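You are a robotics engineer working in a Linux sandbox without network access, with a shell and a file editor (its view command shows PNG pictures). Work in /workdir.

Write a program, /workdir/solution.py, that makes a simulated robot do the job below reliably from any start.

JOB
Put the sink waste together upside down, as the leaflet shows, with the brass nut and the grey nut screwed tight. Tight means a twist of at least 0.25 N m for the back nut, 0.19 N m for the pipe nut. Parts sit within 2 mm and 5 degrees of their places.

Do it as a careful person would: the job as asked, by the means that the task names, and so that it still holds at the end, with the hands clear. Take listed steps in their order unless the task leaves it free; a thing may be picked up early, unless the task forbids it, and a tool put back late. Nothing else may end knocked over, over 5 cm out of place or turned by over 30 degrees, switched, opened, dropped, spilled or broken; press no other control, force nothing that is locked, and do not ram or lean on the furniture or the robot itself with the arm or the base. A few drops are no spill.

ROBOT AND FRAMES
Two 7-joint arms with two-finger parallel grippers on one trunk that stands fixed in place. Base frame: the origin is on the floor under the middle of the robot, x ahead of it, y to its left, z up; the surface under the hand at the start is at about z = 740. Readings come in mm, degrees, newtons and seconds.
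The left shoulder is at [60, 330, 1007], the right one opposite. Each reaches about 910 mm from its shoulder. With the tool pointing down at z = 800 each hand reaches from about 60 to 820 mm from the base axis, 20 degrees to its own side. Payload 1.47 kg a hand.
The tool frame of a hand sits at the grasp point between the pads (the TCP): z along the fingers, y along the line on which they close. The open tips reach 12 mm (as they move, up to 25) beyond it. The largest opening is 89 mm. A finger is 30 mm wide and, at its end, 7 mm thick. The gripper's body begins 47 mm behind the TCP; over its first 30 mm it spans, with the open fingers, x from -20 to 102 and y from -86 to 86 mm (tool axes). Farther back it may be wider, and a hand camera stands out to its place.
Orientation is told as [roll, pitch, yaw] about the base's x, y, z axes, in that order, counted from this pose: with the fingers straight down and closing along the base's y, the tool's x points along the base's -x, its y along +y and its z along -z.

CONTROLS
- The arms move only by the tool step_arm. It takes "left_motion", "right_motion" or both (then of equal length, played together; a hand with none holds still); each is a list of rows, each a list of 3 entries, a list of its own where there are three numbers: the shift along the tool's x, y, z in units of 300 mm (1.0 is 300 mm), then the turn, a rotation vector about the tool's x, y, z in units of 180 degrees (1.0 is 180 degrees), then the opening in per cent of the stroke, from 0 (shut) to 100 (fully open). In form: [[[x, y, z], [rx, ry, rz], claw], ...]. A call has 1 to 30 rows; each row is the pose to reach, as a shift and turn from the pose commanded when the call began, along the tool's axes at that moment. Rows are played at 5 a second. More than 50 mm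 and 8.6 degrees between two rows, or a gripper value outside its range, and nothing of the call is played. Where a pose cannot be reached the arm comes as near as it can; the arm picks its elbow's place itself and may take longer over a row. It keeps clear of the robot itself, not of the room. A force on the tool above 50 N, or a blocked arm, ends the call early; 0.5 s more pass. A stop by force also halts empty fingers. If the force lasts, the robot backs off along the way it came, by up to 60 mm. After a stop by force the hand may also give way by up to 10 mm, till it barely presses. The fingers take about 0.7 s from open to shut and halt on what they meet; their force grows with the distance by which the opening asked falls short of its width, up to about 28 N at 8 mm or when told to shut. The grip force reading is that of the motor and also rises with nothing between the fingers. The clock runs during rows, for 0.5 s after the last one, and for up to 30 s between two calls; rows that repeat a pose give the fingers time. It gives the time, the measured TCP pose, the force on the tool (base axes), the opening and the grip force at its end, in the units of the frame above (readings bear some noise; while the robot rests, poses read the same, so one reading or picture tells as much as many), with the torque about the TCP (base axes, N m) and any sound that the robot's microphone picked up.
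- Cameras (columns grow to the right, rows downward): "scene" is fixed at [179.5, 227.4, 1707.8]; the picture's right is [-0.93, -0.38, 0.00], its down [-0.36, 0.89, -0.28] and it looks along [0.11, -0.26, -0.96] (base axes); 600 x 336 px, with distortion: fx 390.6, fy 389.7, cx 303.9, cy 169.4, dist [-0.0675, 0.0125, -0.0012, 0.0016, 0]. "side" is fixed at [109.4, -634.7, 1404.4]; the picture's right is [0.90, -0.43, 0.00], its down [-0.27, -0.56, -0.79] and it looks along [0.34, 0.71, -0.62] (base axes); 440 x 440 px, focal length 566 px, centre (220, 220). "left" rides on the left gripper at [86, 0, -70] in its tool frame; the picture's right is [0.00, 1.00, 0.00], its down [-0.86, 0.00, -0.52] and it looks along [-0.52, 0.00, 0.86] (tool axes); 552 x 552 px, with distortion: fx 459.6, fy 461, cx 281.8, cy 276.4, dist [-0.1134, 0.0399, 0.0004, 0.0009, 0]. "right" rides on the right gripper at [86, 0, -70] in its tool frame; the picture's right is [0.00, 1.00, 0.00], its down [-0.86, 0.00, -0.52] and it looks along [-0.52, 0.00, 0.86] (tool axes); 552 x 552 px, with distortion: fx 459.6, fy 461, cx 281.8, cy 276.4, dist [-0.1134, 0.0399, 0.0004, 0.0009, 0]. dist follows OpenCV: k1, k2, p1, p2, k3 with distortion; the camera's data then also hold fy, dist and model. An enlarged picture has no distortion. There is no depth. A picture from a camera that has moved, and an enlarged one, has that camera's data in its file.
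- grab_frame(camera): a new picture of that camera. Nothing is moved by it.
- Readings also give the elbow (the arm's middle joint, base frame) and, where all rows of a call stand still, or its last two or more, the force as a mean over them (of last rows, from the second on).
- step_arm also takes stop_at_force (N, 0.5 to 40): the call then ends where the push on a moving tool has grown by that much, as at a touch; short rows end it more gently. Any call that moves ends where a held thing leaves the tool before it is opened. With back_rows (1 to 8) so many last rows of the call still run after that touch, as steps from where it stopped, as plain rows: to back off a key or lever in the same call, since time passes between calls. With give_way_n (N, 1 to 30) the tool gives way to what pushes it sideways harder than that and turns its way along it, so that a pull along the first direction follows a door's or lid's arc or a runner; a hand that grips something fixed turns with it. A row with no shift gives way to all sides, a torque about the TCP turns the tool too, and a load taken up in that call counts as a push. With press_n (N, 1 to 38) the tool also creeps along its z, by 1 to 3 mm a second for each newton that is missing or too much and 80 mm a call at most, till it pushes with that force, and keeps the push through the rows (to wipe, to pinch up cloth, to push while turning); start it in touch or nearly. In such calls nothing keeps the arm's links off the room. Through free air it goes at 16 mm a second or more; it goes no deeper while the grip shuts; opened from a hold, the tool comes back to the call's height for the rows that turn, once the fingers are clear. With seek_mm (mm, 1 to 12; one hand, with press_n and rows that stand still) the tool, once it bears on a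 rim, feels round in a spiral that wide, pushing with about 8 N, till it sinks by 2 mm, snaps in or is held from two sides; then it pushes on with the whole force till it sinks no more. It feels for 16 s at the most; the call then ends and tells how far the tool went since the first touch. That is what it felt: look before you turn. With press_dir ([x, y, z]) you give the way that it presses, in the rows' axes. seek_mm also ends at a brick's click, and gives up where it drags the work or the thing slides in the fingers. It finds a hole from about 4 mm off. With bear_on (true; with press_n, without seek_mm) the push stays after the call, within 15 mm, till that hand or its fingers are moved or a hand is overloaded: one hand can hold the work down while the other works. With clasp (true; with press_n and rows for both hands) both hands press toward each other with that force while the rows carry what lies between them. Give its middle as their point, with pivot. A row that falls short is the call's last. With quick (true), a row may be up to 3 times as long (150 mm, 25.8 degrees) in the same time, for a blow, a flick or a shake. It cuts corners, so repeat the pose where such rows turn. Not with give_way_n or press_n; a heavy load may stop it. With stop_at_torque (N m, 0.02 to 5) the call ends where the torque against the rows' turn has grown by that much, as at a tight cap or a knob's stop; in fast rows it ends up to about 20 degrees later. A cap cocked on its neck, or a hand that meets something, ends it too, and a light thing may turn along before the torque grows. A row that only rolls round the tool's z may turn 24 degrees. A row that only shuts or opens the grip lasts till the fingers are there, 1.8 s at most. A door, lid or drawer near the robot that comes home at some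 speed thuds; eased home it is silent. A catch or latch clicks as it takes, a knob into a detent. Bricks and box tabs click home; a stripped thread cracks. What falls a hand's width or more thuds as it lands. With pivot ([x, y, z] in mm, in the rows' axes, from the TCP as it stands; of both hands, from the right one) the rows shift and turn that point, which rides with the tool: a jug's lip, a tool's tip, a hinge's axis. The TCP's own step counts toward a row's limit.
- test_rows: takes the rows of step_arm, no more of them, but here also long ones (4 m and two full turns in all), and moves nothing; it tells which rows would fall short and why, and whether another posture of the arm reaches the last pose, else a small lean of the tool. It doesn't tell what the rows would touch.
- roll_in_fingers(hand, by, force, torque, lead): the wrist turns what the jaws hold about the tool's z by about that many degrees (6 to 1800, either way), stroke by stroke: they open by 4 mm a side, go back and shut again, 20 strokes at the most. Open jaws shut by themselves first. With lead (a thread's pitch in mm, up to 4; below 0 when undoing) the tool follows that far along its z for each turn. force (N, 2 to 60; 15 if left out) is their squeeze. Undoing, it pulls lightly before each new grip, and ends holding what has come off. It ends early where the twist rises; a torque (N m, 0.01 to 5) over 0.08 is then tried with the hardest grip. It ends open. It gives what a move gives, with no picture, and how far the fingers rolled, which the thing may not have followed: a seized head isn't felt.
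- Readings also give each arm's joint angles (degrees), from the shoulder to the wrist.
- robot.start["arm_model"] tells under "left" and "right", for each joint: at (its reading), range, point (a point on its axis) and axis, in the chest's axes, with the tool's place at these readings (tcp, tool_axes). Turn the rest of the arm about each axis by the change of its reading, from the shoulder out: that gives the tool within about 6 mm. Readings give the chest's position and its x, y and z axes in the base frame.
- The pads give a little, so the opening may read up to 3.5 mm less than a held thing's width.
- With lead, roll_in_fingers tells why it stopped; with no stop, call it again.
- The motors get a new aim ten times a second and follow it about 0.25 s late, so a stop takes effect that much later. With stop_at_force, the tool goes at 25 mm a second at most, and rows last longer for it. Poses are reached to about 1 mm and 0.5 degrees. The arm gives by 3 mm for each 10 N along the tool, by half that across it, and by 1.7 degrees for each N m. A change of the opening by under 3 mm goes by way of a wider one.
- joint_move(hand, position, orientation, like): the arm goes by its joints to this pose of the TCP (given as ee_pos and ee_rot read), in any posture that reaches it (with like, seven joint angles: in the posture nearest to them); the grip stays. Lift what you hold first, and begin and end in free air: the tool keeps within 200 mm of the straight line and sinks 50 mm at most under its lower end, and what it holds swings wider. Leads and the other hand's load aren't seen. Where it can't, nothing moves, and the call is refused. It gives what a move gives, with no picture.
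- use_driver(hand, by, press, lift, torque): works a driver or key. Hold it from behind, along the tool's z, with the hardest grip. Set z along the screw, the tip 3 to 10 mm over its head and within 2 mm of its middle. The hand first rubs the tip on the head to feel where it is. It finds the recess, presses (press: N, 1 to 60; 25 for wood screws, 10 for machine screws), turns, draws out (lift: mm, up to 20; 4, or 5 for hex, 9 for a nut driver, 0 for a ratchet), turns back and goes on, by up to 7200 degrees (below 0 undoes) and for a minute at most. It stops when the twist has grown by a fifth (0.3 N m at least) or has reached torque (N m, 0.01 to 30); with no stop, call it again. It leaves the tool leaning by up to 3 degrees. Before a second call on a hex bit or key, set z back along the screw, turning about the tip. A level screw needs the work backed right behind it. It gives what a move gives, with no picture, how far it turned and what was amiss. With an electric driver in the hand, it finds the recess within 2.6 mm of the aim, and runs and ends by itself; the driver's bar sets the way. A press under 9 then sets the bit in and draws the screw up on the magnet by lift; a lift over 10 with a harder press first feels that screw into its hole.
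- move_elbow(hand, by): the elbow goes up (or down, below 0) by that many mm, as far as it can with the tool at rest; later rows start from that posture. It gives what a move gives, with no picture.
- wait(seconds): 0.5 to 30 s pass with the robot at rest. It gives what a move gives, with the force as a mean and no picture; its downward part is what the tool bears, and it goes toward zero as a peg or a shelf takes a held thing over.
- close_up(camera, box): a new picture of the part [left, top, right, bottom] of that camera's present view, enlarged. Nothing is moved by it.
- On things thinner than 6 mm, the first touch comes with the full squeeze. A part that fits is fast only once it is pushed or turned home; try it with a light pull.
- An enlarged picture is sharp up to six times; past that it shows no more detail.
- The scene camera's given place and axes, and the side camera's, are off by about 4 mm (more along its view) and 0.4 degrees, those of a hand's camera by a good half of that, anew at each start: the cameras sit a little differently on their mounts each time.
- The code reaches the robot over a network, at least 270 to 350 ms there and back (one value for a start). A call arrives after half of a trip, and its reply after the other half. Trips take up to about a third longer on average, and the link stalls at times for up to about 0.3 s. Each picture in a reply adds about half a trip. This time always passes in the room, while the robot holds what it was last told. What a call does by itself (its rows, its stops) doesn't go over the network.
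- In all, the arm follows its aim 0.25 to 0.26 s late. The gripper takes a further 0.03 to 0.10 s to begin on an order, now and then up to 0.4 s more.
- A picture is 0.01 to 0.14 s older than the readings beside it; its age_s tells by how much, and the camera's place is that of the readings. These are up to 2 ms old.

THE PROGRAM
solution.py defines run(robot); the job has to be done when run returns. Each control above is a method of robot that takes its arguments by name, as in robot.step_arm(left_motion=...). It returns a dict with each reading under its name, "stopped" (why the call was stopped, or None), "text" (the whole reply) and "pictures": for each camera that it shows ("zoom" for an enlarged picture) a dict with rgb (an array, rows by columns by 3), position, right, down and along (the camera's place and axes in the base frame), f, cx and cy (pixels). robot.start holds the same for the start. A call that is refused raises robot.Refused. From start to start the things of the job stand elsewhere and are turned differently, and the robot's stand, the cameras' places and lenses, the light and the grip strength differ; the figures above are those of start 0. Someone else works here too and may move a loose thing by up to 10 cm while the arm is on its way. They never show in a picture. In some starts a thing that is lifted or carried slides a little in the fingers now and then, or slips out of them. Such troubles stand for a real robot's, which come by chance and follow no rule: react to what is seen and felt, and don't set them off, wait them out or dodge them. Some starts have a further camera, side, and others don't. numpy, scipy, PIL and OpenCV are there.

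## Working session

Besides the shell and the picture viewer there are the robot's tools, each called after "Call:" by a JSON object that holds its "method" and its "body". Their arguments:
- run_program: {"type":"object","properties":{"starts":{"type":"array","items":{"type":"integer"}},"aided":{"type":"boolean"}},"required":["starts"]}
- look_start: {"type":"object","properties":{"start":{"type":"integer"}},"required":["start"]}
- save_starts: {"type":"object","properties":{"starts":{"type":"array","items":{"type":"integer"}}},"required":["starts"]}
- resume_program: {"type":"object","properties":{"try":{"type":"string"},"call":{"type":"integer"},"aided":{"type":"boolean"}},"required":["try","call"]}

Start 0 reads:
t: 0.0
left_ee_pos: [401.1, 230.9, 1056.2]
left_ee_rot: [0.0, -0.1, 0.1]
left_contact_force: [0.3, -0.3, 0.1]
left_wrist_torque: [0.02, -0.04, 0.02]
left_finger_gap: 88.5
left_grasp_force: 0.1
left_joint angles: [82.3, -41.5, -47.1, 123.9, -29.1, 87.5, -135.1]
left_elbow: [74.6, 500.4, 1247.7]
right_ee_pos: [377.6, -103.9, 1069.7]
right_ee_rot: [0.0, 0.0, 0.0]
right_contact_force: [-0.2, -0.7, -0.7]
right_wrist_torque: [0.05, 0.05, 0.01]
right_finger_gap: 88.5
right_grasp_force: 0.0
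right_joint angles: [47.4, -17.6, -10.1, 117.7, -3.1, 79.7, -141.7]
right_elbow: [40.6, -364.7, 1302.4]
chest position: [0.0, -0.0, 1007.0]
chest axes: [[1.0, 0.0004, 0.0], [-0.0004, 1.0, 0.0], [0.0, 0.0, 1.0]]
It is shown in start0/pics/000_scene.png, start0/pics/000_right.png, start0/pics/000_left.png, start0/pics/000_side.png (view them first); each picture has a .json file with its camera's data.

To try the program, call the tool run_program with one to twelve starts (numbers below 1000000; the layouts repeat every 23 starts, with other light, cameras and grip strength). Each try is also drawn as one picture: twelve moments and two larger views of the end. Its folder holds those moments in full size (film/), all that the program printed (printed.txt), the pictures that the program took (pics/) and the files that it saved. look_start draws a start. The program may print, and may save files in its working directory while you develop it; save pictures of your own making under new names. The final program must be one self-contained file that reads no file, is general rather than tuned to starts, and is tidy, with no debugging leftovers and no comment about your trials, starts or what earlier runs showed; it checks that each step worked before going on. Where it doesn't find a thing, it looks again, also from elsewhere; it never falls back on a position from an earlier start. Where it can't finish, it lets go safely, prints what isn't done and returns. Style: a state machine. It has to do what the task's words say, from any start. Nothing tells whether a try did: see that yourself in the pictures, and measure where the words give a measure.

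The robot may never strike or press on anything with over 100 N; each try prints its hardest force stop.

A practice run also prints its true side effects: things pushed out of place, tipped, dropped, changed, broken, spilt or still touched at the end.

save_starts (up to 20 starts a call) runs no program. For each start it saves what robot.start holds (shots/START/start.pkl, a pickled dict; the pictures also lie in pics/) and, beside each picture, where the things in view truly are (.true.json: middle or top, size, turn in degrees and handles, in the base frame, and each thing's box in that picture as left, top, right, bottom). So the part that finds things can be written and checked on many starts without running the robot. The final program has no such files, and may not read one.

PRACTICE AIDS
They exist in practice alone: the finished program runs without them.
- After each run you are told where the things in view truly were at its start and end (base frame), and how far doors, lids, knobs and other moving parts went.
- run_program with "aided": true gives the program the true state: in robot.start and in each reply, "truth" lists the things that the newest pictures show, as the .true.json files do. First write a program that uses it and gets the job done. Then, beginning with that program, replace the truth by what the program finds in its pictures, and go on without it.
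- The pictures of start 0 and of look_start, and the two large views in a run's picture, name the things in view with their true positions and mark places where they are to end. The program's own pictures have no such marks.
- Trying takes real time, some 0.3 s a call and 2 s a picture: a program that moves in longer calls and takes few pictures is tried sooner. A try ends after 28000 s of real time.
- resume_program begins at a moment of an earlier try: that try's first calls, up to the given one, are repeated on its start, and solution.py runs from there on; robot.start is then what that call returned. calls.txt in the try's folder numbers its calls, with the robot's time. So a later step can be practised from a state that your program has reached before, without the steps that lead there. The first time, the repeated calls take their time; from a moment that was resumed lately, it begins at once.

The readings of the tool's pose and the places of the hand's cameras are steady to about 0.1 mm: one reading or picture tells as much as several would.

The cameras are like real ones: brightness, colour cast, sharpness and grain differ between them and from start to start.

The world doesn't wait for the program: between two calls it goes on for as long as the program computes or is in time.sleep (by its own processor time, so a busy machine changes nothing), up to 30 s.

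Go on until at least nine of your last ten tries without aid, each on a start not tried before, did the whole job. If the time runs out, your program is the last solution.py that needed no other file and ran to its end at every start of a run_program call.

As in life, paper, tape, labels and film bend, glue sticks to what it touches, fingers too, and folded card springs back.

```bash
cd /workdir; ls -laR . | head -50; cat start0/pics/*.json; nproc; free -g; python3 -c "import cv2, scipy, numpy, sys; print(cv2.__version__, scipy.__version__, numpy.__version__, sys.version)"
```

```text
.:
total 16
drwxr-xr-x  4 agent agent 4096 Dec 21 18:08 .
drwxr-xr-x 22 root  root  4096 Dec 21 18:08 ..
drwxr-xr-x  2 agent agent 4096 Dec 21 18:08 pics
drwxr-xr-x  3 agent agent 4096 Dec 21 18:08 start0

./pics:
total 8
drwxr-xr-x 2 agent agent 4096 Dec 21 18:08 .
drwxr-xr-x 4 agent agent 4096 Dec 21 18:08 ..

./start0:
total 12
drwxr-xr-x 3 agent agent 4096 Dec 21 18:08 .
drwxr-xr-x 4 agent agent 4096 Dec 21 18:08 ..
drwxr-xr-x 2 agent agent 4096 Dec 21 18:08 pics

./start0/pics:
total 1368
drwxr-xr-x 2 agent agent   4096 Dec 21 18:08 .
drwxr-xr-x 3 agent agent   4096 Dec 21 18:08 ..
-rw-r--r-- 1 agent agent    272 Jan  1  1970 000_left.json
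-rw-r--r-- 1 agent agent 371538 Jan  1  1970 000_left.png
-rw-r--r-- 1 agent agent    274 Jan  1  1970 000_right.json
-rw-r--r-- 1 agent agent 383357 Jan  1  1970 000_right.png
-rw-r--r-- 1 agent agent    272 Jan  1  1970 000_scene.json
-rw-r--r-- 1 agent agent 291372 Jan  1  1970 000_scene.png
-rw-r--r-- 1 agent agent    197 Jan  1  1970 000_side.json
-rw-r--r-- 1 agent agent 320257 Jan  1  1970 000_side.png
{"position": [315.8, 230.5, 1126.6], "right": [-0.0013, 1.0, -0.0003], "down": [0.8548, 0.0012, 0.5191], "along": [0.5191, 0.0004, -0.8548], "f": 459.6, "cx": 281.8, "cy": 276.4, "fy": 461.0, "dist": [-0.1134, 0.0399, 0.0004, 0.0009, 0], "model": "radial", "age_s": 0.045}{"position": [291.9, -104.0, 1140.1], "right": [-0.0007, 1.0, -0.0009], "down": [0.8553, 0.0011, 0.5181], "along": [0.5181, -0.0004, -0.8553], "f": 459.6, "cx": 281.8, "cy": 276.4, "fy": 461.0, "dist": [-0.1134, 0.0399, 0.0004, 0.0009, 0], "model": "radial", "age_s": 0.036}{"position": [179.5, 227.4, 1707.8], "right": [-0.925, -0.3799, 0.0], "down": [-0.3646, 0.8878, -0.281], "along": [0.1067, -0.26, -0.9597], "f": 390.6, "cx": 303.9, "cy": 169.4, "fy": 389.7, "dist": [-0.0675, 0.0125, -0.0012, 0.0016, 0], "model": "radial", "age_s": 0.082}{"position": [109.4, -634.7, 1404.4], "right": [0.9006, -0.4347, 0.0], "down": [-0.2692, -0.5578, -0.7851], "along": [0.3413, 0.7071, -0.6193], "f": 565.9, "cx": 220.0, "cy": 220.0, "age_s": 0.096}2
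               total        used        free      shared  buff/cache   available
Mem:               3           0           3           0           0           3
Swap:              0           0           0
4.12.0 1.16.1 2.3.5 3.13.15 (main, Aug  5 2026, 12:25:43) [GCC 15.3.0]
```

View /workdir/start0/pics/000_scene.png

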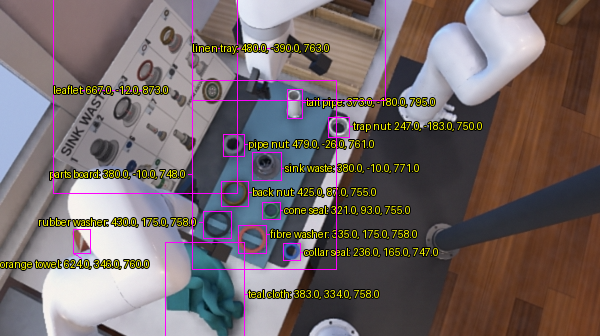

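View /workdir/start0/pics/000_right.png

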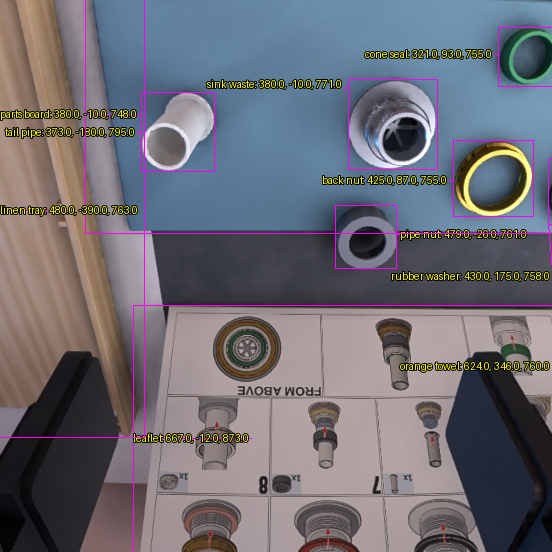

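View /workdir/start0/pics/000_left.png

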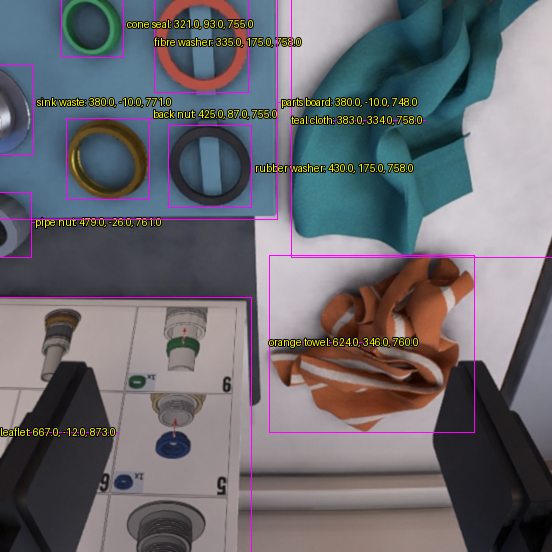

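View /workdir/start0/pics/000_side.png

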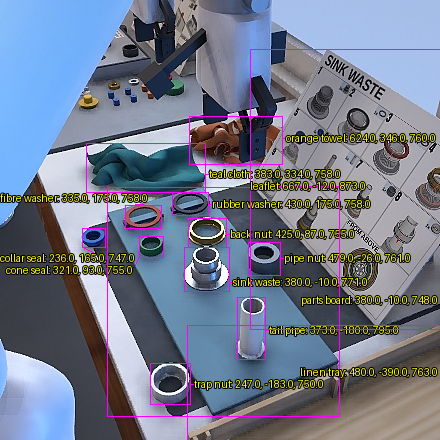

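Call:
{"method": "save_starts", "body": {"starts": [0,1,2,3,4,5,6,7,8,9,10,11,12,13,14,15,16,17,18,19]}}

```text
shots/0: start.pkl, pics/000_scene.true.json, pics/000_right.true.json, pics/000_left.true.json, pics/000_side.true.json
shots/1: start.pkl, pics/000_scene.true.json, pics/000_right.true.json, pics/000_left.true.json, pics/000_side.true.json
shots/2: start.pkl, pics/000_scene.true.json, pics/000_right.true.json, pics/000_left.true.json, pics/000_side.true.json
shots/3: start.pkl, pics/000_scene.true.json, pics/000_right.true.json, pics/000_left.true.json, pics/000_side.true.json
shots/4: start.pkl, pics/000_scene.true.json, pics/000_right.true.json, pics/000_left.true.json, pics/000_side.true.json
shots/5: start.pkl, pics/000_scene.true.json, pics/000_right.true.json, pics/000_left.true.json, pics/000_side.true.json
shots/6: start.pkl, pics/000_scene.true.json, pics/000_right.true.json, pics/000_left.true.json, pics/000_side.true.json
shots/7: start.pkl, pics/000_scene.true.json, pics/000_right.true.json, pics/000_left.true.json, pics/000_side.true.json
shots/8: start.pkl, pics/000_scene.true.json, pics/000_right.true.json, pics/000_left.true.json, pics/000_side.true.json
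shots/9: start.pkl, pics/000_scene.true.json, pics/000_right.true.json, pics/000_left.true.json, pics/000_side.true.json
shots/10: start.pkl, pics/000_scene.true.json, pics/000_right.true.json, pics/000_left.true.json, pics/000_side.true.json
shots/11: start.pkl, pics/000_scene.true.json, pics/000_right.true.json, pics/000_left.true.json, pics/000_side.true.json
shots/12: start.pkl, pics/000_scene.true.json, pics/000_right.true.json, pics/000_left.true.json, pics/000_side.true.json
shots/13: start.pkl, pics/000_scene.true.json, pics/000_right.true.json, pics/000_left.true.json, pics/000_side.true.json
shots/14: start.pkl, pics/000_scene.true.json, pics/000_right.true.json, pics/000_left.true.json, pics/000_side.true.json
shots/15: start.pkl, pics/000_scene.true.json, pics/000_right.true.json, pics/000_left.true.json, pics/000_side.true.json
shots/16: start.pkl, pics/000_scene.true.json, pics/000_right.true.json, pics/000_left.true.json, pics/000_side.true.json
shots/17: start.pkl, pics/000_scene.true.json, pics/000_right.true.json, pics/000_left.true.json, pics/000_side.true.json
shots/18: start.pkl, pics/000_scene.true.json, pics/000_right.true.json, pics/000_left.true.json, pics/000_side.true.json
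shots/19: start.pkl, pics/000_scene.true.json, pics/000_right.true.json, pics/000_left.true.json, pics/000_side.true.json
```

```bash
cd /workdir; ls -R shots | head -40; cat shots/0/pics/*scene*.true.json
```

```text
shots:
0
1
10
11
12
13
14
15
16
17
18
19
2
3
4
5
6
7
8
9

shots/0:
pics
start.pkl

shots/0/pics:
000_left.json
000_left.png
000_left.true.json
000_right.json
000_right.png
000_right.true.json
000_scene.json
000_scene.png
000_scene.true.json
000_side.json
000_side.png
000_side.true.json

{"time_s": 0.0, "things": [{"name": "rubber washer", "centre": [430.0, 175.0, 758.0], "size": [68.0, 68.0, 5.0], "yaw": -90.0, "tilt": 0, "foot_top_z": [756.0, 761.0], "box": [203, 211, 231, 238]}, {"name": "fibre washer", "centre": [335.0, 175.0, 758.0], "size": [68.0, 68.0, 4.0], "yaw": -90.0, "tilt": 0, "foot_top_z": [756.0, 760.0], "box": [238, 225, 266, 253]}, {"name": "collar seal", "centre": [236.0, 165.0, 747.0], "size": [41.0, 41.0, 15.0], "yaw": 45.0, "tilt": 0, "foot_top_z": [740.0, 755.0], "box": [283, 243, 300, 260]}, {"name": "tail pipe", "centre": [373.0, -180.0, 795.0], "size": [41.0, 41.0, 95.0], "yaw": 45.0, "tilt": 0, "foot_top_z": [748.0, 843.0], "box": [287, 89, 302, 118]}, {"name": "trap nut", "centre": [247.0, -183.0, 750.0], "size": [54.0, 54.0, 20.0], "yaw": -47.0, "tilt": 0, "foot_top_z": [740.0, 760.0], "box": [328, 117, 349, 137]}, {"name": "cone seal", "centre": [321.0, 93.0, 755.0], "size": [42.0, 42.0, 14.0], "yaw": 125.0, "tilt": 0, "foot_top_z": [748.0, 762.0], "box": [262, 202, 280, 219]}, {"name": "back nut", "centre": [425.0, 87.0, 755.0], "size": [68.0, 68.0, 15.0], "yaw": -90.0, "tilt": 0, "foot_top_z": [748.0, 763.0], "box": [221, 181, 248, 206]}, {"name": "pipe nut", "centre": [479.0, -26.0, 761.0], "size": [54.0, 54.0, 26.0], "yaw":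 149.0, "tilt": 0, "foot_top_z": [748.0, 774.0], "box": [223, 134, 244, 156]}, {"name": "teal cloth", "centre": [383.0, 334.0, 758.0], "corners": [[296.0, 320.0, 747.0], [490.0, 248.0, 741.0], [457.0, 409.0, 741.0], [297.0, 427.0, 770.0]], "top_z": 800.0, "box": [165, 242, 244, 346]}, {"name": "sink waste", "centre": [380.0, -10.0, 771.0], "size": [74.0, 74.0, 46.0], "yaw": -90.0, "tilt": 0, "foot_top_z": [748.0, 794.0], "box": [252, 152, 281, 180]}, {"name": "parts board", "centre": [380.0, -10.0, 748.0], "size": [480.0, 200.0, 16.0], "yaw": -90.0, "tilt": 0, "foot_top_z": [740.0, 756.0], "box": [192, 80, 336, 269]}, {"name": "leaflet", "centre": [667.0, -12.0, 873.0], "size": [420.0, 193.0, 265.0], "yaw": -91.0, "tilt": 0, "foot_top_z": [740.0, 1005.0], "box": [53, -8, 237, 193]}, {"name": "orange towel", "centre": [624.0, 346.0, 760.0], "corners": [[518.0, 377.0, 747.0], [645.0, 221.0, 744.0], [759.0, 336.0, 755.0], [640.0, 427.0, 760.0]], "top_z": 798.0, "box": [73, 229, 90, 253]}, {"name": "linen tray", "centre": [480.0, -390.0, 763.0], "size": [216.0, 496.0, 46.0], "yaw": -90.0, "tilt": 0, "foot_top_z": [740.0, 786.0], "box": [192, -8, 385, 100]}]}
```

Call:
{"method": "save_starts", "body": {"starts": [20,21,22,23,24,25,26,27,28,29,30,31,32,33,34,35,36,37,38,39]}}

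```text
shots/20: start.pkl, pics/000_scene.true.json, pics/000_right.true.json, pics/000_left.true.json, pics/000_side.true.json
shots/21: start.pkl, pics/000_scene.true.json, pics/000_right.true.json, pics/000_left.true.json, pics/000_side.true.json
shots/22: start.pkl, pics/000_scene.true.json, pics/000_right.true.json, pics/000_left.true.json, pics/000_side.true.json
shots/23: start.pkl, pics/000_scene.true.json, pics/000_right.true.json, pics/000_left.true.json, pics/000_side.true.json
shots/24: start.pkl, pics/000_scene.true.json, pics/000_right.true.json, pics/000_left.true.json, pics/000_side.true.json
shots/25: start.pkl, pics/000_scene.true.json, pics/000_right.true.json, pics/000_left.true.json, pics/000_side.true.json
shots/26: start.pkl, pics/000_scene.true.json, pics/000_right.true.json, pics/000_left.true.json, pics/000_side.true.json
shots/27: start.pkl, pics/000_scene.true.json, pics/000_right.true.json, pics/000_left.true.json, pics/000_side.true.json
shots/28: start.pkl, pics/000_scene.true.json, pics/000_right.true.json, pics/000_left.true.json, pics/000_side.true.json
shots/29: start.pkl, pics/000_scene.true.json, pics/000_right.true.json, pics/000_left.true.json, pics/000_side.true.json
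shots/30: start.pkl, pics/000_scene.true.json, pics/000_right.true.json, pics/000_left.true.json, pics/000_side.true.json
shots/31: start.pkl, pics/000_scene.true.json, pics/000_right.true.json, pics/000_left.true.json, pics/000_side.true.json
shots/32: start.pkl, pics/000_scene.true.json, pics/000_right.true.json, pics/000_left.true.json, pics/000_side.true.json
shots/33: start.pkl, pics/000_scene.true.json, pics/000_right.true.json, pics/000_left.true.json, pics/000_side.true.json
shots/34: start.pkl, pics/000_scene.true.json, pics/000_right.true.json, pics/000_left.true.json, pics/000_side.true.json
shots/35: start.pkl, pics/000_scene.true.json, pics/000_right.true.json, pics/000_left.true.json, pics/000_side.true.json
shots/36: start.pkl, pics/000_scene.true.json, pics/000_right.true.json, pics/000_left.true.json, pics/000_side.true.json
shots/37: start.pkl, pics/000_scene.true.json, pics/000_right.true.json, pics/000_left.true.json, pics/000_side.true.json
shots/38: start.pkl, pics/000_scene.true.json, pics/000_right.true.json, pics/000_left.true.json, pics/000_side.true.json
shots/39: start.pkl, pics/000_scene.true.json, pics/000_right.true.json, pics/000_left.true.json, pics/000_side.true.json
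```

```bash
cd /workdir; mkdir -p dev view; cat > dev/list.py <<'E'
import json,glob,pickle,sys
for s in range(0,26):
    th={}
    for f in glob.glob(f'shots/{s}/pics/*.true.json'):
        for t in json.load(open(f))['things']: th[t['name']]=t
    st=pickle.load(open(f'shots/{s}/start.pkl','rb'))
    print('==',s, list(st['pictures']), st['left_ee_pos'], st['right_ee_pos'], st['chest position'] if 'chest position' in st else '')
    for n in sorted(th):
        t=th[n]
        print('   ',n,t['centre'],t.get('size'),t.get('yaw'),t.get('tilt'),t.get('foot_top_z'))
E
python3 dev/list.py | head -220; python3 -c "
import pickle
s=pickle.load(open('shots/0/start.pkl','rb'))
for k,v in s.items():
    if k!='pictures': print(k,v)
for k,v in s['pictures'].items(): print(k,{a:(b if a!='rgb' else b.shape) for a,b in v.items()})
"
```

```text
== 0 ['scene', 'right', 'left', 'side'] [401.1, 230.9, 1056.2] [377.6, -103.9, 1069.7] [0.0, -0.0, 1007.0]
    back nut [425.0, 87.0, 755.0] [68.0, 68.0, 15.0] -90.0 0 [748.0, 763.0]
    collar seal [236.0, 165.0, 747.0] [41.0, 41.0, 15.0] 45.0 0 [740.0, 755.0]
    cone seal [321.0, 93.0, 755.0] [42.0, 42.0, 14.0] 125.0 0 [748.0, 762.0]
    fibre washer [335.0, 175.0, 758.0] [68.0, 68.0, 4.0] -90.0 0 [756.0, 760.0]
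    leaflet [667.0, -12.0, 873.0] [420.0, 193.0, 265.0] -91.0 0 [740.0, 1005.0]
    linen tray [480.0, -390.0, 763.0] [216.0, 496.0, 46.0] -90.0 0 [740.0, 786.0]
    orange towel [624.0, 346.0, 760.0] None None None None
    parts board [380.0, -10.0, 748.0] [480.0, 200.0, 16.0] -90.0 0 [740.0, 756.0]
    pipe nut [479.0, -26.0, 761.0] [54.0, 54.0, 26.0] 149.0 0 [748.0, 774.0]
    rubber washer [430.0, 175.0, 758.0] [68.0, 68.0, 5.0] -90.0 0 [756.0, 761.0]
    sink waste [380.0, -10.0, 771.0] [74.0, 74.0, 46.0] -90.0 0 [748.0, 794.0]
    tail pipe [373.0, -180.0, 795.0] [41.0, 41.0, 95.0] 45.0 0 [748.0, 843.0]
    teal cloth [383.0, 334.0, 758.0] None None None None
    trap nut [247.0, -183.0, 750.0] [54.0, 54.0, 20.0] -47.0 0 [740.0, 760.0]
== 1 ['scene', 'right', 'left', 'side'] [418.5, 197.9, 1031.9] [376.4, -107.9, 1069.7] [-0.1, -0.0, 1006.8]
    back nut [575.0, 37.0, 755.0] [68.0, 68.0, 15.0] -90.0 0 [748.0, 763.0]
    collar seal [399.0, 141.0, 747.0] [41.0, 41.0, 15.0] -53.0 0 [740.0, 755.0]
    cone seal [418.0, -124.0, 752.0] [42.0, 42.0, 14.0] -74.0 15 [739.0, 766.0]
    fibre washer [485.0, 125.0, 758.0] [68.0, 68.0, 4.0] -90.0 0 [756.0, 760.0]
    parts board [530.0, -60.0, 748.0] [480.0, 200.0, 16.0] -90.0 0 [740.0, 756.0]
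    pipe nut [398.0, -22.0, 753.0] [54.0, 54.0, 26.0] -171.0 0 [740.0, 766.0]
    rubber washer [580.0, 125.0, 758.0] [68.0, 68.0, 5.0] -90.0 0 [756.0, 761.0]
    sink waste [530.0, -60.0, 771.0] [74.0, 74.0, 46.0] -90.0 0 [748.0, 794.0]
    tail pipe [389.0, -280.0, 787.0] [41.0, 41.0, 95.0] -146.0 0 [740.0, 835.0]
    teal cloth [533.0, 284.0, 758.0] None None None None
    trap nut [549.0, -162.0, 758.0] [54.0, 54.0, 20.0] -23.0 0 [748.0, 768.0]
== 2 ['scene', 'right', 'left', 'side'] [430.8, 168.8, 998.7] [432.9, -163.9, 1052.9] [-0.1, 0.1, 1006.9]
    back nut [425.0, 87.0, 755.0] [68.0, 68.0, 15.0] -90.0 0 [748.0, 763.0]
    collar seal [271.0, -95.0, 752.0] [41.0, 41.0, 15.0] -78.0 21 [737.0, 768.0]
    cone seal [238.0, -210.0, 747.0] [42.0, 42.0, 14.0] -89.0 0 [740.0, 754.0]
    fibre washer [335.0, 175.0, 758.0] [68.0, 68.0, 4.0] -90.0 0 [756.0, 760.0]
    leaflet [680.0, -9.0, 873.0] [420.0, 193.0, 265.0] -80.0 0 [740.0, 1005.0]
    linen tray [480.0, -390.0, 763.0] [216.0, 496.0, 46.0] -90.0 0 [740.0, 786.0]
    orange towel [624.0, 346.0, 760.0] None None None None
    parts board [380.0, -10.0, 748.0] [480.0, 200.0, 16.0] -90.0 0 [740.0, 756.0]
    pipe nut [273.0, 31.0, 759.0] [54.0, 54.0, 26.0] 21.0 15 [738.0, 781.0]
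    rubber washer [430.0, 175.0, 758.0] [68.0, 68.0, 5.0] -90.0 0 [756.0, 761.0]
    sink waste [380.0, -10.0, 771.0] [74.0, 74.0, 46.0] -90.0 0 [748.0, 794.0]
    tail pipe [529.0, -9.0, 758.0] [41.0, 41.0, 95.0] -109.0 93 [731.0, 786.0]
    teal cloth [383.0, 334.0, 758.0] None None None None
    trap nut [359.0, -148.0, 758.0] [54.0, 54.0, 20.0] 119.0 0 [748.0, 768.0]
== 3 ['scene', 'right', 'left', 'side'] [438.9, 147.0, 1018.4] [418.2, -198.2, 1076.6] [0.1, -0.0, 1007.2]
    back nut [625.0, -13.0, 755.0] [68.0, 68.0, 15.0] -90.0 0 [748.0, 763.0]
    collar seal [473.0, -38.0, 753.0] [41.0, 41.0, 15.0] -99.0 25 [737.0, 770.0]
    cone seal [695.0, -302.0, 752.0] [42.0, 42.0, 14.0] -81.0 14 [739.0, 764.0]
    fibre washer [535.0, 75.0, 758.0] [68.0, 68.0, 4.0] -90.0 0 [756.0, 760.0]
    parts board [580.0, -110.0, 748.0] [480.0, 200.0, 16.0] -90.0 0 [740.0, 756.0]
    pipe nut [467.0, -141.0, 758.0] [54.0, 54.0, 26.0] 103.0 13 [739.0, 778.0]
    rubber washer [630.0, 75.0, 758.0] [68.0, 68.0, 5.0] -90.0 0 [756.0, 761.0]
    sink waste [580.0, -110.0, 771.0] [74.0, 74.0, 46.0] -90.0 0 [748.0, 794.0]
    tail pipe [491.0, -299.0, 795.0] [41.0, 41.0, 95.0] -62.0 0 [748.0, 843.0]
    teal cloth [583.0, 234.0, 758.0] None None None None
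    trap nut [670.0, -111.0, 758.0] [54.0, 54.0, 20.0] 9.0 0 [748.0, 768.0]
== 4 ['scene', 'right', 'left', 'side'] [431.2, 168.4, 1008.5] [358.5, -157.2, 1103.6] [-0.1, -0.0, 1007.0]
    back nut [425.0, 87.0, 755.0] [68.0, 68.0, 15.0] -90.0 0 [748.0, 763.0]
    collar seal [283.0, -49.0, 755.0] [41.0, 41.0, 15.0] 109.0 0 [748.0, 763.0]
    cone seal [351.0, -162.0, 755.0] [42.0, 42.0, 14.0] -26.0 0 [748.0, 762.0]
    fibre washer [335.0, 175.0, 758.0] [68.0, 68.0, 4.0] -90.0 0 [756.0, 760.0]
    leaflet [660.0, -46.0, 873.0] [420.0, 193.0, 265.0] -95.0 0 [740.0, 1005.0]
    linen tray [480.0, -390.0, 763.0] [216.0, 496.0, 46.0] -90.0 0 [740.0, 786.0]
    orange towel [624.0, 346.0, 760.0] None None None None
    parts board [380.0, -10.0, 748.0] [480.0, 200.0, 16.0] -90.0 0 [740.0, 756.0]
    pipe nut [262.0, -176.0, 758.0] [54.0, 54.0, 26.0] 12.0 11 [739.0, 777.0]
    rubber washer [430.0, 175.0, 758.0] [68.0, 68.0, 5.0] -90.0 0 [756.0, 761.0]
    sink waste [380.0, -10.0, 771.0] [74.0, 74.0, 46.0] -90.0 0 [748.0, 794.0]
    tail pipe [464.0, -54.0, 795.0] [41.0, 41.0, 95.0] 36.0 0 [748.0, 843.0]
    teal cloth [383.0, 334.0, 758.0] None None None None
    trap nut [468.0, -202.0, 758.0] [54.0, 54.0, 20.0] -66.0 0 [748.0, 768.0]
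== 5 ['scene', 'right', 'left', 'side'] [452.3, 258.0, 1103.8] [376.2, -109.0, 1067.9] [-0.0, -0.1, 1006.9]
    back nut [380.0, 85.0, 755.0] [68.0, 68.0, 15.0] 16.0 0 [748.0, 763.0]
    collar seal [296.0, 6.0, 755.0] [41.0, 41.0, 15.0] -117.0 0 [748.0, 763.0]
    cone seal [269.0, -198.0, 752.0] [42.0, 42.0, 14.0] 151.0 16 [738.0, 767.0]
    fibre washer [335.0, 175.0, 758.0] [68.0, 68.0, 4.0] -90.0 0 [756.0, 760.0]
    leaflet [643.0, -41.0, 873.0] [420.0, 193.0, 265.0] -88.0 0 [740.0, 1005.0]
    linen tray [480.0, -390.0, 763.0] [216.0, 496.0, 46.0] -90.0 0 [740.0, 786.0]
    orange towel [624.0, 346.0, 760.0] None None None None
    parts board [380.0, -10.0, 748.0] [480.0, 200.0, 16.0] -90.0 0 [740.0, 756.0]
    pipe nut [484.0, -97.0, 760.0] [54.0, 54.0, 26.0] 145.0 18 [736.0, 784.0]
    rubber washer [430.0, 175.0, 758.0] [68.0, 68.0, 5.0] -90.0 0 [756.0, 761.0]
    sink waste [380.0, -10.0, 771.0] [74.0, 74.0, 46.0] -90.0 0 [748.0, 794.0]
    tail pipe [229.0, -109.0, 787.0] [41.0, 41.0, 95.0] -88.0 0 [740.0, 835.0]
    teal cloth [383.0, 334.0, 758.0] None None None None
    trap nut [416.0, -185.0, 758.0] [54.0, 54.0, 20.0] 88.0 0 [748.0, 768.0]
== 6 ['scene', 'right', 'left', 'side'] [369.1, 279.1, 1104.4] [446.3, -122.4, 1008.5] [-0.0, 0.1, 1007.0]
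    back nut [262.0, 55.0, 753.0] [68.0, 68.0, 15.0] -46.0 9 [738.0, 768.0]
    collar seal [433.0, 140.0, 755.0] [41.0, 41.0, 15.0] -100.0 0 [748.0, 763.0]
    cone seal [310.0, -177.0, 755.0] [42.0, 42.0, 14.0] -38.0 0 [748.0, 762.0]
    divider [390.0, -500.0, 774.0] [198.0, 8.0, 56.0] 0.0 0 [746.0, 802.0]
    fibre washer [335.0, 225.0, 758.0] [68.0, 68.0, 4.0] -90.0 0 [756.0, 760.0]
    leaflet [665.0, 40.0, 873.0] [420.0, 193.0, 265.0] -82.0 0 [740.0, 1005.0]
    linen tray [480.0, -340.0, 763.0] [216.0, 496.0, 46.0] -90.0 0 [740.0, 786.0]
    orange towel [624.0, 396.0, 760.0] None None None None
    parts board [380.0, 40.0, 748.0] [480.0, 200.0, 16.0] -90.0 0 [740.0, 756.0]
    pipe nut [305.0, -73.0, 761.0] [54.0, 54.0, 26.0] -112.0 0 [748.0, 774.0]
    rubber washer [430.0, 225.0, 758.0] [68.0, 68.0, 5.0] -90.0 0 [756.0, 761.0]
    sink waste [380.0, 40.0, 771.0] [74.0, 74.0, 46.0] -90.0 0 [748.0, 794.0]
    tail pipe [524.0, -30.0, 758.0] [41.0, 41.0, 95.0] 98.0 93 [732.0, 784.0]
    teal cloth [383.0, 384.0, 758.0] None None None None
    trap nut [393.0, -157.0, 758.0] [54.0, 54.0, 20.0] -175.0 0 [748.0, 768.0]
== 7 ['scene', 'right', 'left', 'side'] [442.9, 298.4, 1011.6] [385.4, -69.0, 1071.0] [0.1, -0.0, 1006.9]
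    back nut [535.0, 93.0, 755.0] [68.0, 68.0, 15.0] 177.0 13 [740.0, 770.0]
    collar seal [344.0, 125.0, 755.0] [41.0, 41.0, 15.0] 178.0 0 [748.0, 763.0]
    cone seal [433.0, -79.0, 755.0] [42.0, 42.0, 14.0] -74.0 0 [748.0, 762.0]
    fibre washer [385.0, 225.0, 758.0] [68.0, 68.0, 4.0] -90.0 0 [756.0, 760.0]
    leaflet [696.0, 17.0, 873.0] [420.0, 193.0, 265.0] -93.0 0 [740.0, 1005.0]
    linen tray [530.0, -340.0, 763.0] [216.0, 496.0, 46.0] -90.0 0 [740.0, 786.0]
    orange towel [674.0, 396.0, 760.0] None None None None
    parts board [430.0, 40.0, 748.0] [480.0, 200.0, 16.0] -90.0 0 [740.0, 756.0]
    pipe nut [308.0, -122.0, 757.0] [54.0, 54.0, 26.0] -177.0 10 [740.0, 775.0]
    rubber washer [480.0, 225.0, 758.0] [68.0, 68.0, 5.0] -90.0 0 [756.0, 761.0]
    sink waste [430.0, 40.0, 771.0] [74.0, 74.0, 46.0] -90.0 0 [748.0, 794.0]
    tail pipe [268.0, -50.0, 758.0] [41.0, 41.0, 95.0] 95.0 94 [731.0, 785.0]
    teal cloth [433.0, 384.0, 758.0] None None None None
    trap nut [522.0, -163.0, 758.0] [54.0, 54.0, 20.0] 131.0 0 [748.0, 768.0]
== 8 ['scene', 'right', 'left', 'side'] [382.5, 84.6, 1082.7] [472.9, -214.3, 998.2] [0.2, 0.1, 1007.0]
    back nut [624.0, -47.0, 755.0] [68.0, 68.0, 15.0] 72.0 0 [748.0, 763.0]
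    collar seal [410.0, -95.0, 748.0] [41.0, 41.0, 15.0] 102.0 1 [740.0, 756.0]
    cone seal [405.0, -182.0, 747.0] [42.0, 42.0, 14.0] 146.0 0 [740.0, 754.0]
    fibre washer [485.0, 125.0, 758.0] [68.0, 68.0, 4.0] -90.0 0 [756.0, 760.0]
    leaflet [806.0, -67.0, 873.0] [420.0, 193.0, 265.0] -88.0 0 [740.0, 1005.0]
    linen tray [630.0, -440.0, 763.0] [216.0, 496.0, 46.0] -90.0 0 [740.0, 786.0]
    parts board [530.0, -60.0, 748.0] [480.0, 200.0, 16.0] -90.0 0 [740.0, 756.0]
    pipe nut [396.0, 21.0, 753.0] [54.0, 54.0, 26.0] -51.0 0 [740.0, 766.0]
    rubber washer [580.0, 125.0, 758.0] [68.0, 68.0, 5.0] -90.0 0 [756.0, 761.0]
    sink waste [530.0, -60.0, 771.0] [74.0, 74.0, 46.0] -90.0 0 [748.0, 794.0]
    tail pipe [392.0, -256.0, 787.0] [41.0, 41.0, 95.0] 144.0 0 [740.0, 835.0]
    teal cloth [533.0, 284.0, 758.0] None None None None
    trap nut [615.0, -163.0, 758.0] [54.0, 54.0, 20.0] 151.0 0 [748.0, 768.0]
== 9 ['scene', 'right', 'left', 'side'] [375.3, 112.7, 1082.7] [425.5, -182.0, 1024.1] [0.1, -0.2, 1007.1]
    back nut [293.0, -47.0, 755.0] [68.0, 68.0, 15.0] 93.0 0 [748.0, 763.0]
    collar seal [302.0, 83.0, 755.0] [41.0, 41.0, 15.0] 29.0 0 [748.0, 763.0]
    cone seal [364.0, -210.0, 755.0] [42.0, 42.0, 14.0] 5.0 0 [748.0, 762.0]
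    divider [390.0, -550.0, 774.0] [198.0, 8.0, 56.0] 0.0 0 [746.0, 802.0]
    fibre washer [335.0, 175.0, 758.0] [68.0, 68.0, 4.0] -90.0 0 [756.0, 760.0]
    leaflet [675.0, -12.0, 873.0] [420.0, 193.0, 265.0] -103.0 0 [740.0, 1005.0]
    linen tray [480.0, -390.0, 763.0] [216.0, 496.0, 46.0] -90.0 0 [740.0, 786.0]
    parts board [380.0, -10.0, 748.0] [480.0, 200.0, 16.0] -90.0 0 [740.0, 756.0]
    pipe nut [275.0, -171.0, 760.0] [54.0, 54.0, 26.0] -117.0 17 [737.0, 783.0]
    rubber washer [430.0, 175.0, 758.0] [68.0, 68.0, 5.0] -90.0 0 [756.0, 761.0]
    sink waste [380.0, -10.0, 771.0] [74.0, 74.0, 46.0] -90.0 0 [748.0, 794.0]
    tail pipe [364.0, -143.0, 795.0] [41.0, 41.0, 95.0] 138.0 0 [748.0, 843.0]
    teal cloth [383.0, 334.0, 758.0] None None None None
    trap nut [454.0, -222.0, 758.0] [54.0, 54.0, 20.0] 103.0 0 [748.0, 768.0]
== 10 ['scene', 'right', 'left', 'side'] [434.0, 160.8, 1041.5] [362.6, -147.5, 1105.2] [0.0, 0.2, 1007.1]
    back nut [509.0, -115.0, 755.0] [68.0, 68.0, 15.0] 69.0 0 [748.0, 763.0]
    collar seal [535.0, 54.0, 754.0] [41.0, 41.0, 15.0] 39.0 29 [734.0, 774.0]
    cone seal [322.0, 13.0, 753.0] [42.0, 42.0, 14.0] -40.0 17 [738.0, 768.0]
    fibre washer [385.0, 175.0, 758.0] [68.0, 68.0, 4.0] -90.0 0 [756.0, 760.0]
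    leaflet [698.0, -31.0, 873.0] [420.0, 193.0, 265.0] -92.0 0 [740.0, 1005.0]
    orange towel [674.0, 346.0, 760.0] None None None None
    parts board [430.0, -10.0, 748.0] [480.0, 200.0, 16.0] -90.0 0 [740.0, 756.0]
    pipe nut [508.0, -233.0, 761.0] [54.0, 54.0, 26.0] -174.0 0 [748.0, 774.0]
    rubber washer [480.0, 175.0, 758.0] [68.0, 68.0, 5.0] -90.0 0 [756.0, 761.0]
    sink waste [430.0, -10.0, 771.0] [74.0, 74.0, 46.0] -90.0 0 [748.0, 794.0]
    tail pipe [276.0, -164.0, 758.0] [41.0, 41.0, 95.0] -87.0 94 [727.0, 789.0]
    teal cloth [433.0, 334.0, 758.0] None None None None
    trap nut [425.0, -203.0, 758.0] [54.0, 54.0, 20.0] 81.0 0 [748.0, 768.0]
== 11 ['scene', 'right', 'left', 'side'] [408.9, 216.9, 1061.1] [385.0, -73.1, 1102.7] [-0.1, -0.1, 1007.2]
    back nut [475.0, 137.0, 755.0] [68.0, 68.0, 15.0] -90.0 0 [748.0, 763.0]
    collar seal [306.0, 12.0, 747.0] [41.0, 41.0, 15.0] -159.0 0 [740.0, 755.0]
    cone seal [534.0, -167.0, 754.0] [42.0, 42.0, 14.0] -173.0 22 [739.0, 769.0]
    fibre washer [385.0, 225.0, 758.0] [68.0, 68.0, 4.0] -90.0 0 [756.0, 760.0]
    leaflet [717.0, 24.0, 873.0] [420.0, 193.0, 265.0] -84.0 0 [740.0, 1005.0]
    orange towel [674.0, 396.0, 760.0] None None None None
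    parts board [430.0, 40.0, 748.0] [480.0, 200.0, 16.0] -90.0 0 [740.0, 756.0]
    pipe nut [357.0, 143.0, 761.0] [54.0, 54.0, 26.0] -13.0 0 [748.0, 774.0]
    rubber washer [480.0, 225.0, 758.0] [68.0, 68.0, 5.0] -90.0 0 [756.0, 761.0]
    sink waste [430.0, 40.0, 771.0] [74.0, 74.0, 46.0] -90.0 0 [748.0, 794.0]
    tail pipe [424.0, -131.0, 795.0] [41.0, 41.0, 95.0] -29.0 0 [748.0, 843.0]
    teal cloth [433.0, 384.0, 758.0] None None None None
    trap nut [289.0, -93.0, 750.0] [54.0, 54.0, 20.0] -171.0 0 [740.0, 760.0]
== 12 ['scene', 'right', 'left', 'side'] [545.4, 321.3, 1007.1] [371.7, -123.5, 1079.9] [-0.1, -0.2, 1007.1]
    back nut [425.0, 87.0, 755.0] [68.0, 68.0, 15.0] -90.0 0 [748.0, 763.0]
    collar seal [330.0, 90.0, 755.0] [41.0, 41.0, 15.0] -90.0 0 [748.0, 763.0]
    cone seal [290.0, 20.0, 755.0] [42.0, 42.0, 14.0] 100.0 0 [748.0, 762.0]
    fibre washer [335.0, 175.0, 758.0] [68.0, 68.0, 4.0] -90.0 0 [756.0, 760.0]
    leaflet [664.0, -2.0, 873.0] [420.0, 193.0, 265.0] -86.0 0 [740.0, 1005.0]
    linen tray [480.0, -390.0, 763.0] [216.0, 496.0, 46.0] -90.0 0 [740.0, 786.0]
    orange towel [624.0, 346.0, 760.0] None None None None
    parts board [380.0, -10.0, 748.0] [480.0, 200.0, 16.0] -90.0 0 [740.0, 756.0]
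    pipe nut [269.0, -214.0, 759.0] [54.0, 54.0, 26.0] 145.0 14 [737.0, 780.0]
    rubber washer [430.0, 175.0, 758.0] [68.0, 68.0, 5.0] -90.0 0 [756.0, 761.0]
    sink waste [380.0, -10.0, 771.0] [74.0, 74.0, 46.0] -90.0 0 [748.0, 794.0]
    tail pipe [346.0, -192.0, 795.0] [41.0, 41.0, 95.0] 81.0 0 [748.0, 843.0]
    teal cloth [383.0, 334.0, 758.0] None None None None
    trap nut [466.0, -28.0, 758.0] [54.0, 54.0, 20.0] -58.0 0 [748.0, 768.0]
== 13 ['scene', 'right', 'left', 'side'] [351.1, 173.0, 1106.9] [445.8, -125.2, 1046.6] [-0.0, -0.1, 1007.0]
    back nut [425.0, 87.0, 755.0] [68.0, 68.0, 15.0] -90.0 0 [748.0, 763.0]
    collar seal [240.0, 38.0, 747.0] [41.0, 41.0, 15.0] -147.0 0 [740.0, 755.0]
    cone seal [368.0, -180.0, 755.0] [42.0, 42.0, 14.0] 28.0 0 [748.0, 762.0]
    fibre washer [335.0, 175.0, 758.0] [68.0, 68.0, 4.0] -90.0 0 [756.0, 760.0]
    leaflet [652.0, -16.0, 873.0] [420.0, 193.0, 265.0] -97.0 0 [740.0, 1005.0]
    linen tray [480.0, -390.0, 763.0] [216.0, 496.0, 46.0] -90.0 0 [740.0, 786.0]
    parts board [380.0, -10.0, 748.0] [480.0, 200.0, 16.0] -90.0 0 [740.0, 756.0]
    pipe nut [297.0, -67.0, 761.0] [54.0, 54.0, 26.0] 10.0 0 [748.0, 774.0]
    rubber washer [430.0, 175.0, 758.0] [68.0, 68.0, 5.0] -90.0 0 [756.0, 761.0]
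    sink waste [380.0, -10.0, 771.0] [74.0, 74.0, 46.0] -90.0 0 [748.0, 794.0]
    tail pipe [372.0, -111.0, 795.0] [41.0, 41.0, 95.0] -144.0 0 [748.0, 843.0]
    teal cloth [383.0, 334.0, 758.0] None None None None
    trap nut [245.0, -207.0, 750.0] [54.0, 54.0, 20.0] -90.0 0 [740.0, 760.0]
== 14 ['scene', 'right', 'left', 'side'] [411.3, 211.9, 1047.0] [457.0, -73.9, 1045.0] [-0.0, -0.1, 1007.1]
    back nut [475.0, 137.0, 755.0] [68.0, 68.0, 15.0] -90.0 0 [748.0, 763.0]
    collar seal [289.0, 62.0, 747.0] [41.0, 41.0, 15.0] -91.0 0 [740.0, 755.0]
    cone seal [292.0, -119.0, 747.0] [42.0, 42.0, 14.0] 86.0 0 [740.0, 754.0]
    fibre washer [385.0, 225.0, 758.0] [68.0, 68.0, 4.0] -90.0 0 [756.0, 760.0]
    leaflet [703.0, 36.0, 873.0] [420.0, 193.0, 265.0] -87.0 0 [740.0, 1005.0]
    linen tray [530.0, -340.0, 763.0] [216.0, 496.0, 46.0] -90.0 0 [740.0, 786.0]
    orange towel [674.0, 396.0, 760.0] None None None None
    parts board [430.0, 40.0, 748.0] [480.0, 200.0, 16.0] -90.0 0 [740.0, 756.0]
    pipe nut [404.0, -47.0, 761.0] [54.0, 54.0, 26.0] -64.0 0 [748.0, 774.0]
    rubber washer [480.0, 225.0, 758.0] [68.0, 68.0, 5.0] -90.0 0 [756.0, 761.0]
    sink waste [430.0, 40.0, 771.0] [74.0, 74.0, 46.0] -90.0 0 [748.0, 794.0]
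    tail pipe [284.0, -12.0, 787.0] [41.0, 41.0, 95.0] 87.0 0 [740.0, 835.0]
    teal cloth [433.0, 384.0, 758.0] None None None None
    trap nut [499.0, -102.0, 758.0] [54.0, 54.0, 20.0] 69.0 0 [748.0, 768.0]
== 15 ['scene', 'right', 'left', 'side'] [412.7, 209.5, 1025.8] [443.3, -132.4, 1003.8] [0.1, 0.0, 1007.1]
    back nut [264.0, 53.0, 753.0] [68.0, 68.0, 15.0] -174.0 10 [739.0, 767.0]
    collar seal [230.0, 217.0, 747.0] [41.0, 41.0, 15.0] -97.0 0 [740.0, 755.0]
    cone seal [268.0, -73.0, 752.0] [42.0, 42.0, 14.0] 1.0 15 [740.0, 764.0]
stopped None
text t: 0.0
left_ee_pos: [401.1, 230.9, 1056.2]
left_ee_rot: [0.0, -0.1, 0.1]
left_contact_force: [0.3, -0.3, 0.1]
left_wrist_torque: [0.02, -0.04, 0.02]
left_finger_gap: 88.5
left_grasp_force: 0.1
left_joint angles: [82.3, -41.5, -47.1, 123.9, -29.1, 87.5, -135.1]
left_elbow: [74.6, 500.4, 1247.7]
right_ee_pos: [377.6, -103.9, 1069.7]
right_ee_rot: [0.0, 0.0, 0.0]
right_contact_force: [-0.2, -0.7, -0.7]
right_wrist_torque: [0.05, 0.05, 0.01]
right_finger_gap: 88.5
right_grasp_force: 0.0
right_joint angles: [47.4, -17.6, -10.1, 117.7, -3.1, 79.7, -141.7]
right_elbow: [40.6, -364.7, 1302.4]
chest position: [0.0, -0.0, 1007.0]
chest axes: [[1.0, 0.0004, 0.0], [-0.0004, 1.0, 0.0], [0.0, 0.0, 1.0]]
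t 0.0
left_ee_pos [401.1, 230.9, 1056.2]
left_ee_rot [0.0, -0.1, 0.1]
left_contact_force [0.3, -0.3, 0.1]
left_wrist_torque [0.02, -0.04, 0.02]
left_finger_gap 88.5
left_grasp_force 0.1
left_joint angles [82.3, -41.5, -47.1, 123.9, -29.1, 87.5, -135.1]
left_elbow [74.6, 500.4, 1247.7]
right_ee_pos [377.6, -103.9, 1069.7]
right_ee_rot [0.0, 0.0, 0.0]
right_contact_force [-0.2, -0.7, -0.7]
right_wrist_torque [0.05, 0.05, 0.01]
right_finger_gap 88.5
right_grasp_force 0.0
right_joint angles [47.4, -17.6, -10.1, 117.7, -3.1, 79.7, -141.7]
right_elbow [40.6, -364.7, 1302.4]
chest position [0.0, -0.0, 1007.0]
chest axes [[1.0, 0.0004, 0.0], [-0.0004, 1.0, 0.0], [0.0, 0.0, 1.0]]
arm_model {'left': {'at': [82.35, -41.5, -47.09, 123.88, -29.13, 87.5, -135.08], 'range': [[-175.0, 175.0], [-116.0, 118.0], [-175.0, 175.0], [-3.0, 181.0], [-175.0, 175.0], [-95.0, 178.0], [-175.0, 175.0]], 'point': [[60.0, 330.0, 0.0], [60.0, 330.0, 0.0], [34.1, 522.4, 219.4], [75.8, 501.0, 243.1], [347.0, 284.3, 296.1], [347.0, 284.3, 296.1], [401.0, 230.7, 199.1]], 'axis': [[0.0, 0.0, -1.0], [0.9911, 0.1332, 0.0], [0.0883, -0.6567, -0.7489], [0.6017, 0.6343, -0.4853], [-0.7082, 0.7047, 0.043], [0.7054, 0.7088, 0.0012], [-0.0013, -0.0004, 1.0]], 'slides': [False, False, False, False, False, False, False], 'tcp': [401.2, 230.8, 49.3], 'tool_axes': [[-1.0, -0.001, -0.0013], [-0.001, 1.0, 0.0004], [0.0013, 0.0004, -1.0]]}, 'right': {'at': [47.35, -17.64, -10.08, 117.74, -3.09, 79.66, -141.72], 'range': [[-175.0, 175.0], [-116.0, 118.0], [-175.0, 175.0], [-3.0, 181.0], [-175.0, 175.0], [-95.0, 178.0], [-175.0, 175.0]], 'point': [[60.0, -330.0, 0.0], [60.0, -330.0, 0.0], [-0.1, -395.3, 279.2], [40.0, -365.3, 294.9], [317.9, -151.1, 309.5], [317.9, -151.1, 309.5], [377.5, -104.0, 212.5]], 'axis': [[0.0, 0.0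, 1.0], [-0.7356, 0.6775, 0.0], [-0.2053, -0.2229, 0.953], [-0.6113, 0.7897, 0.053], [0.772, 0.6097, -0.1796], [-0.6198, 0.7848, 0.0], [0.0, 0.0, -1.0]], 'slides': [False, False, False, False, False, False, False], 'tcp': [377.5, -104.0, 62.7], 'tool_axes': [[-1.0, -0.0003, 0.0], [-0.0003, 1.0, 0.0], [0.0, 0.0, -1.0]]}}
scene {'position': array([ 179.5,  227.4, 1707.8]), 'right': array([-0.925 , -0.3799,  0.    ]), 'down': array([-0.3646,  0.8878, -0.281 ]), 'along': array([ 0.1067, -0.26  , -0.9597]), 'f': 390.6, 'cx': 303.9, 'cy': 169.4, 'fy': 389.7, 'dist': array([-0.0675,  0.0125, -0.0012,  0.0016,  0.    ]), 'model': 'radial', 'age_s': 0.082, 'rgb': (336, 600, 3)}
right {'position': array([ 291.9, -104. , 1140.1]), 'right': array([-7.e-04,  1.e+00, -9.e-04]), 'down': array([0.8553, 0.0011, 0.5181]), 'along': array([ 5.181e-01, -4.000e-04, -8.553e-01]), 'f': 459.6, 'cx': 281.8, 'cy': 276.4, 'fy': 461.0, 'dist': array([-0.1134,  0.0399,  0.0004,  0.0009,  0.    ]), 'model': 'radial', 'age_s': 0.036, 'rgb': (552, 552, 3)}
left {'position': array([ 315.8,  230.5, 1126.6]), 'right': array([-1.3e-03,  1.0e+00, -3.0e-04]), 'down': array([0.8548, 0.0012, 0.5191]), 'along': array([ 5.191e-01,  4.000e-04, -8.548e-01]), 'f': 459.6, 'cx': 281.8, 'cy': 276.4, 'fy': 461.0, 'dist': array([-0.1134,  0.0399,  0.0004,  0.0009,  0.    ]), 'model': 'radial', 'age_s': 0.045, 'rgb': (552, 552, 3)}
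side {'position': array([ 109.4, -634.7, 1404.4]), 'right': array([ 0.9006, -0.4347,  0.    ]), 'down': array([-0.2692, -0.5578, -0.7851]), 'along': array([ 0.3413,  0.7071, -0.6193]), 'f': 565.9, 'cx': 220.0, 'cy': 220.0, 'age_s': 0.096, 'rgb': (440, 440, 3)}
```

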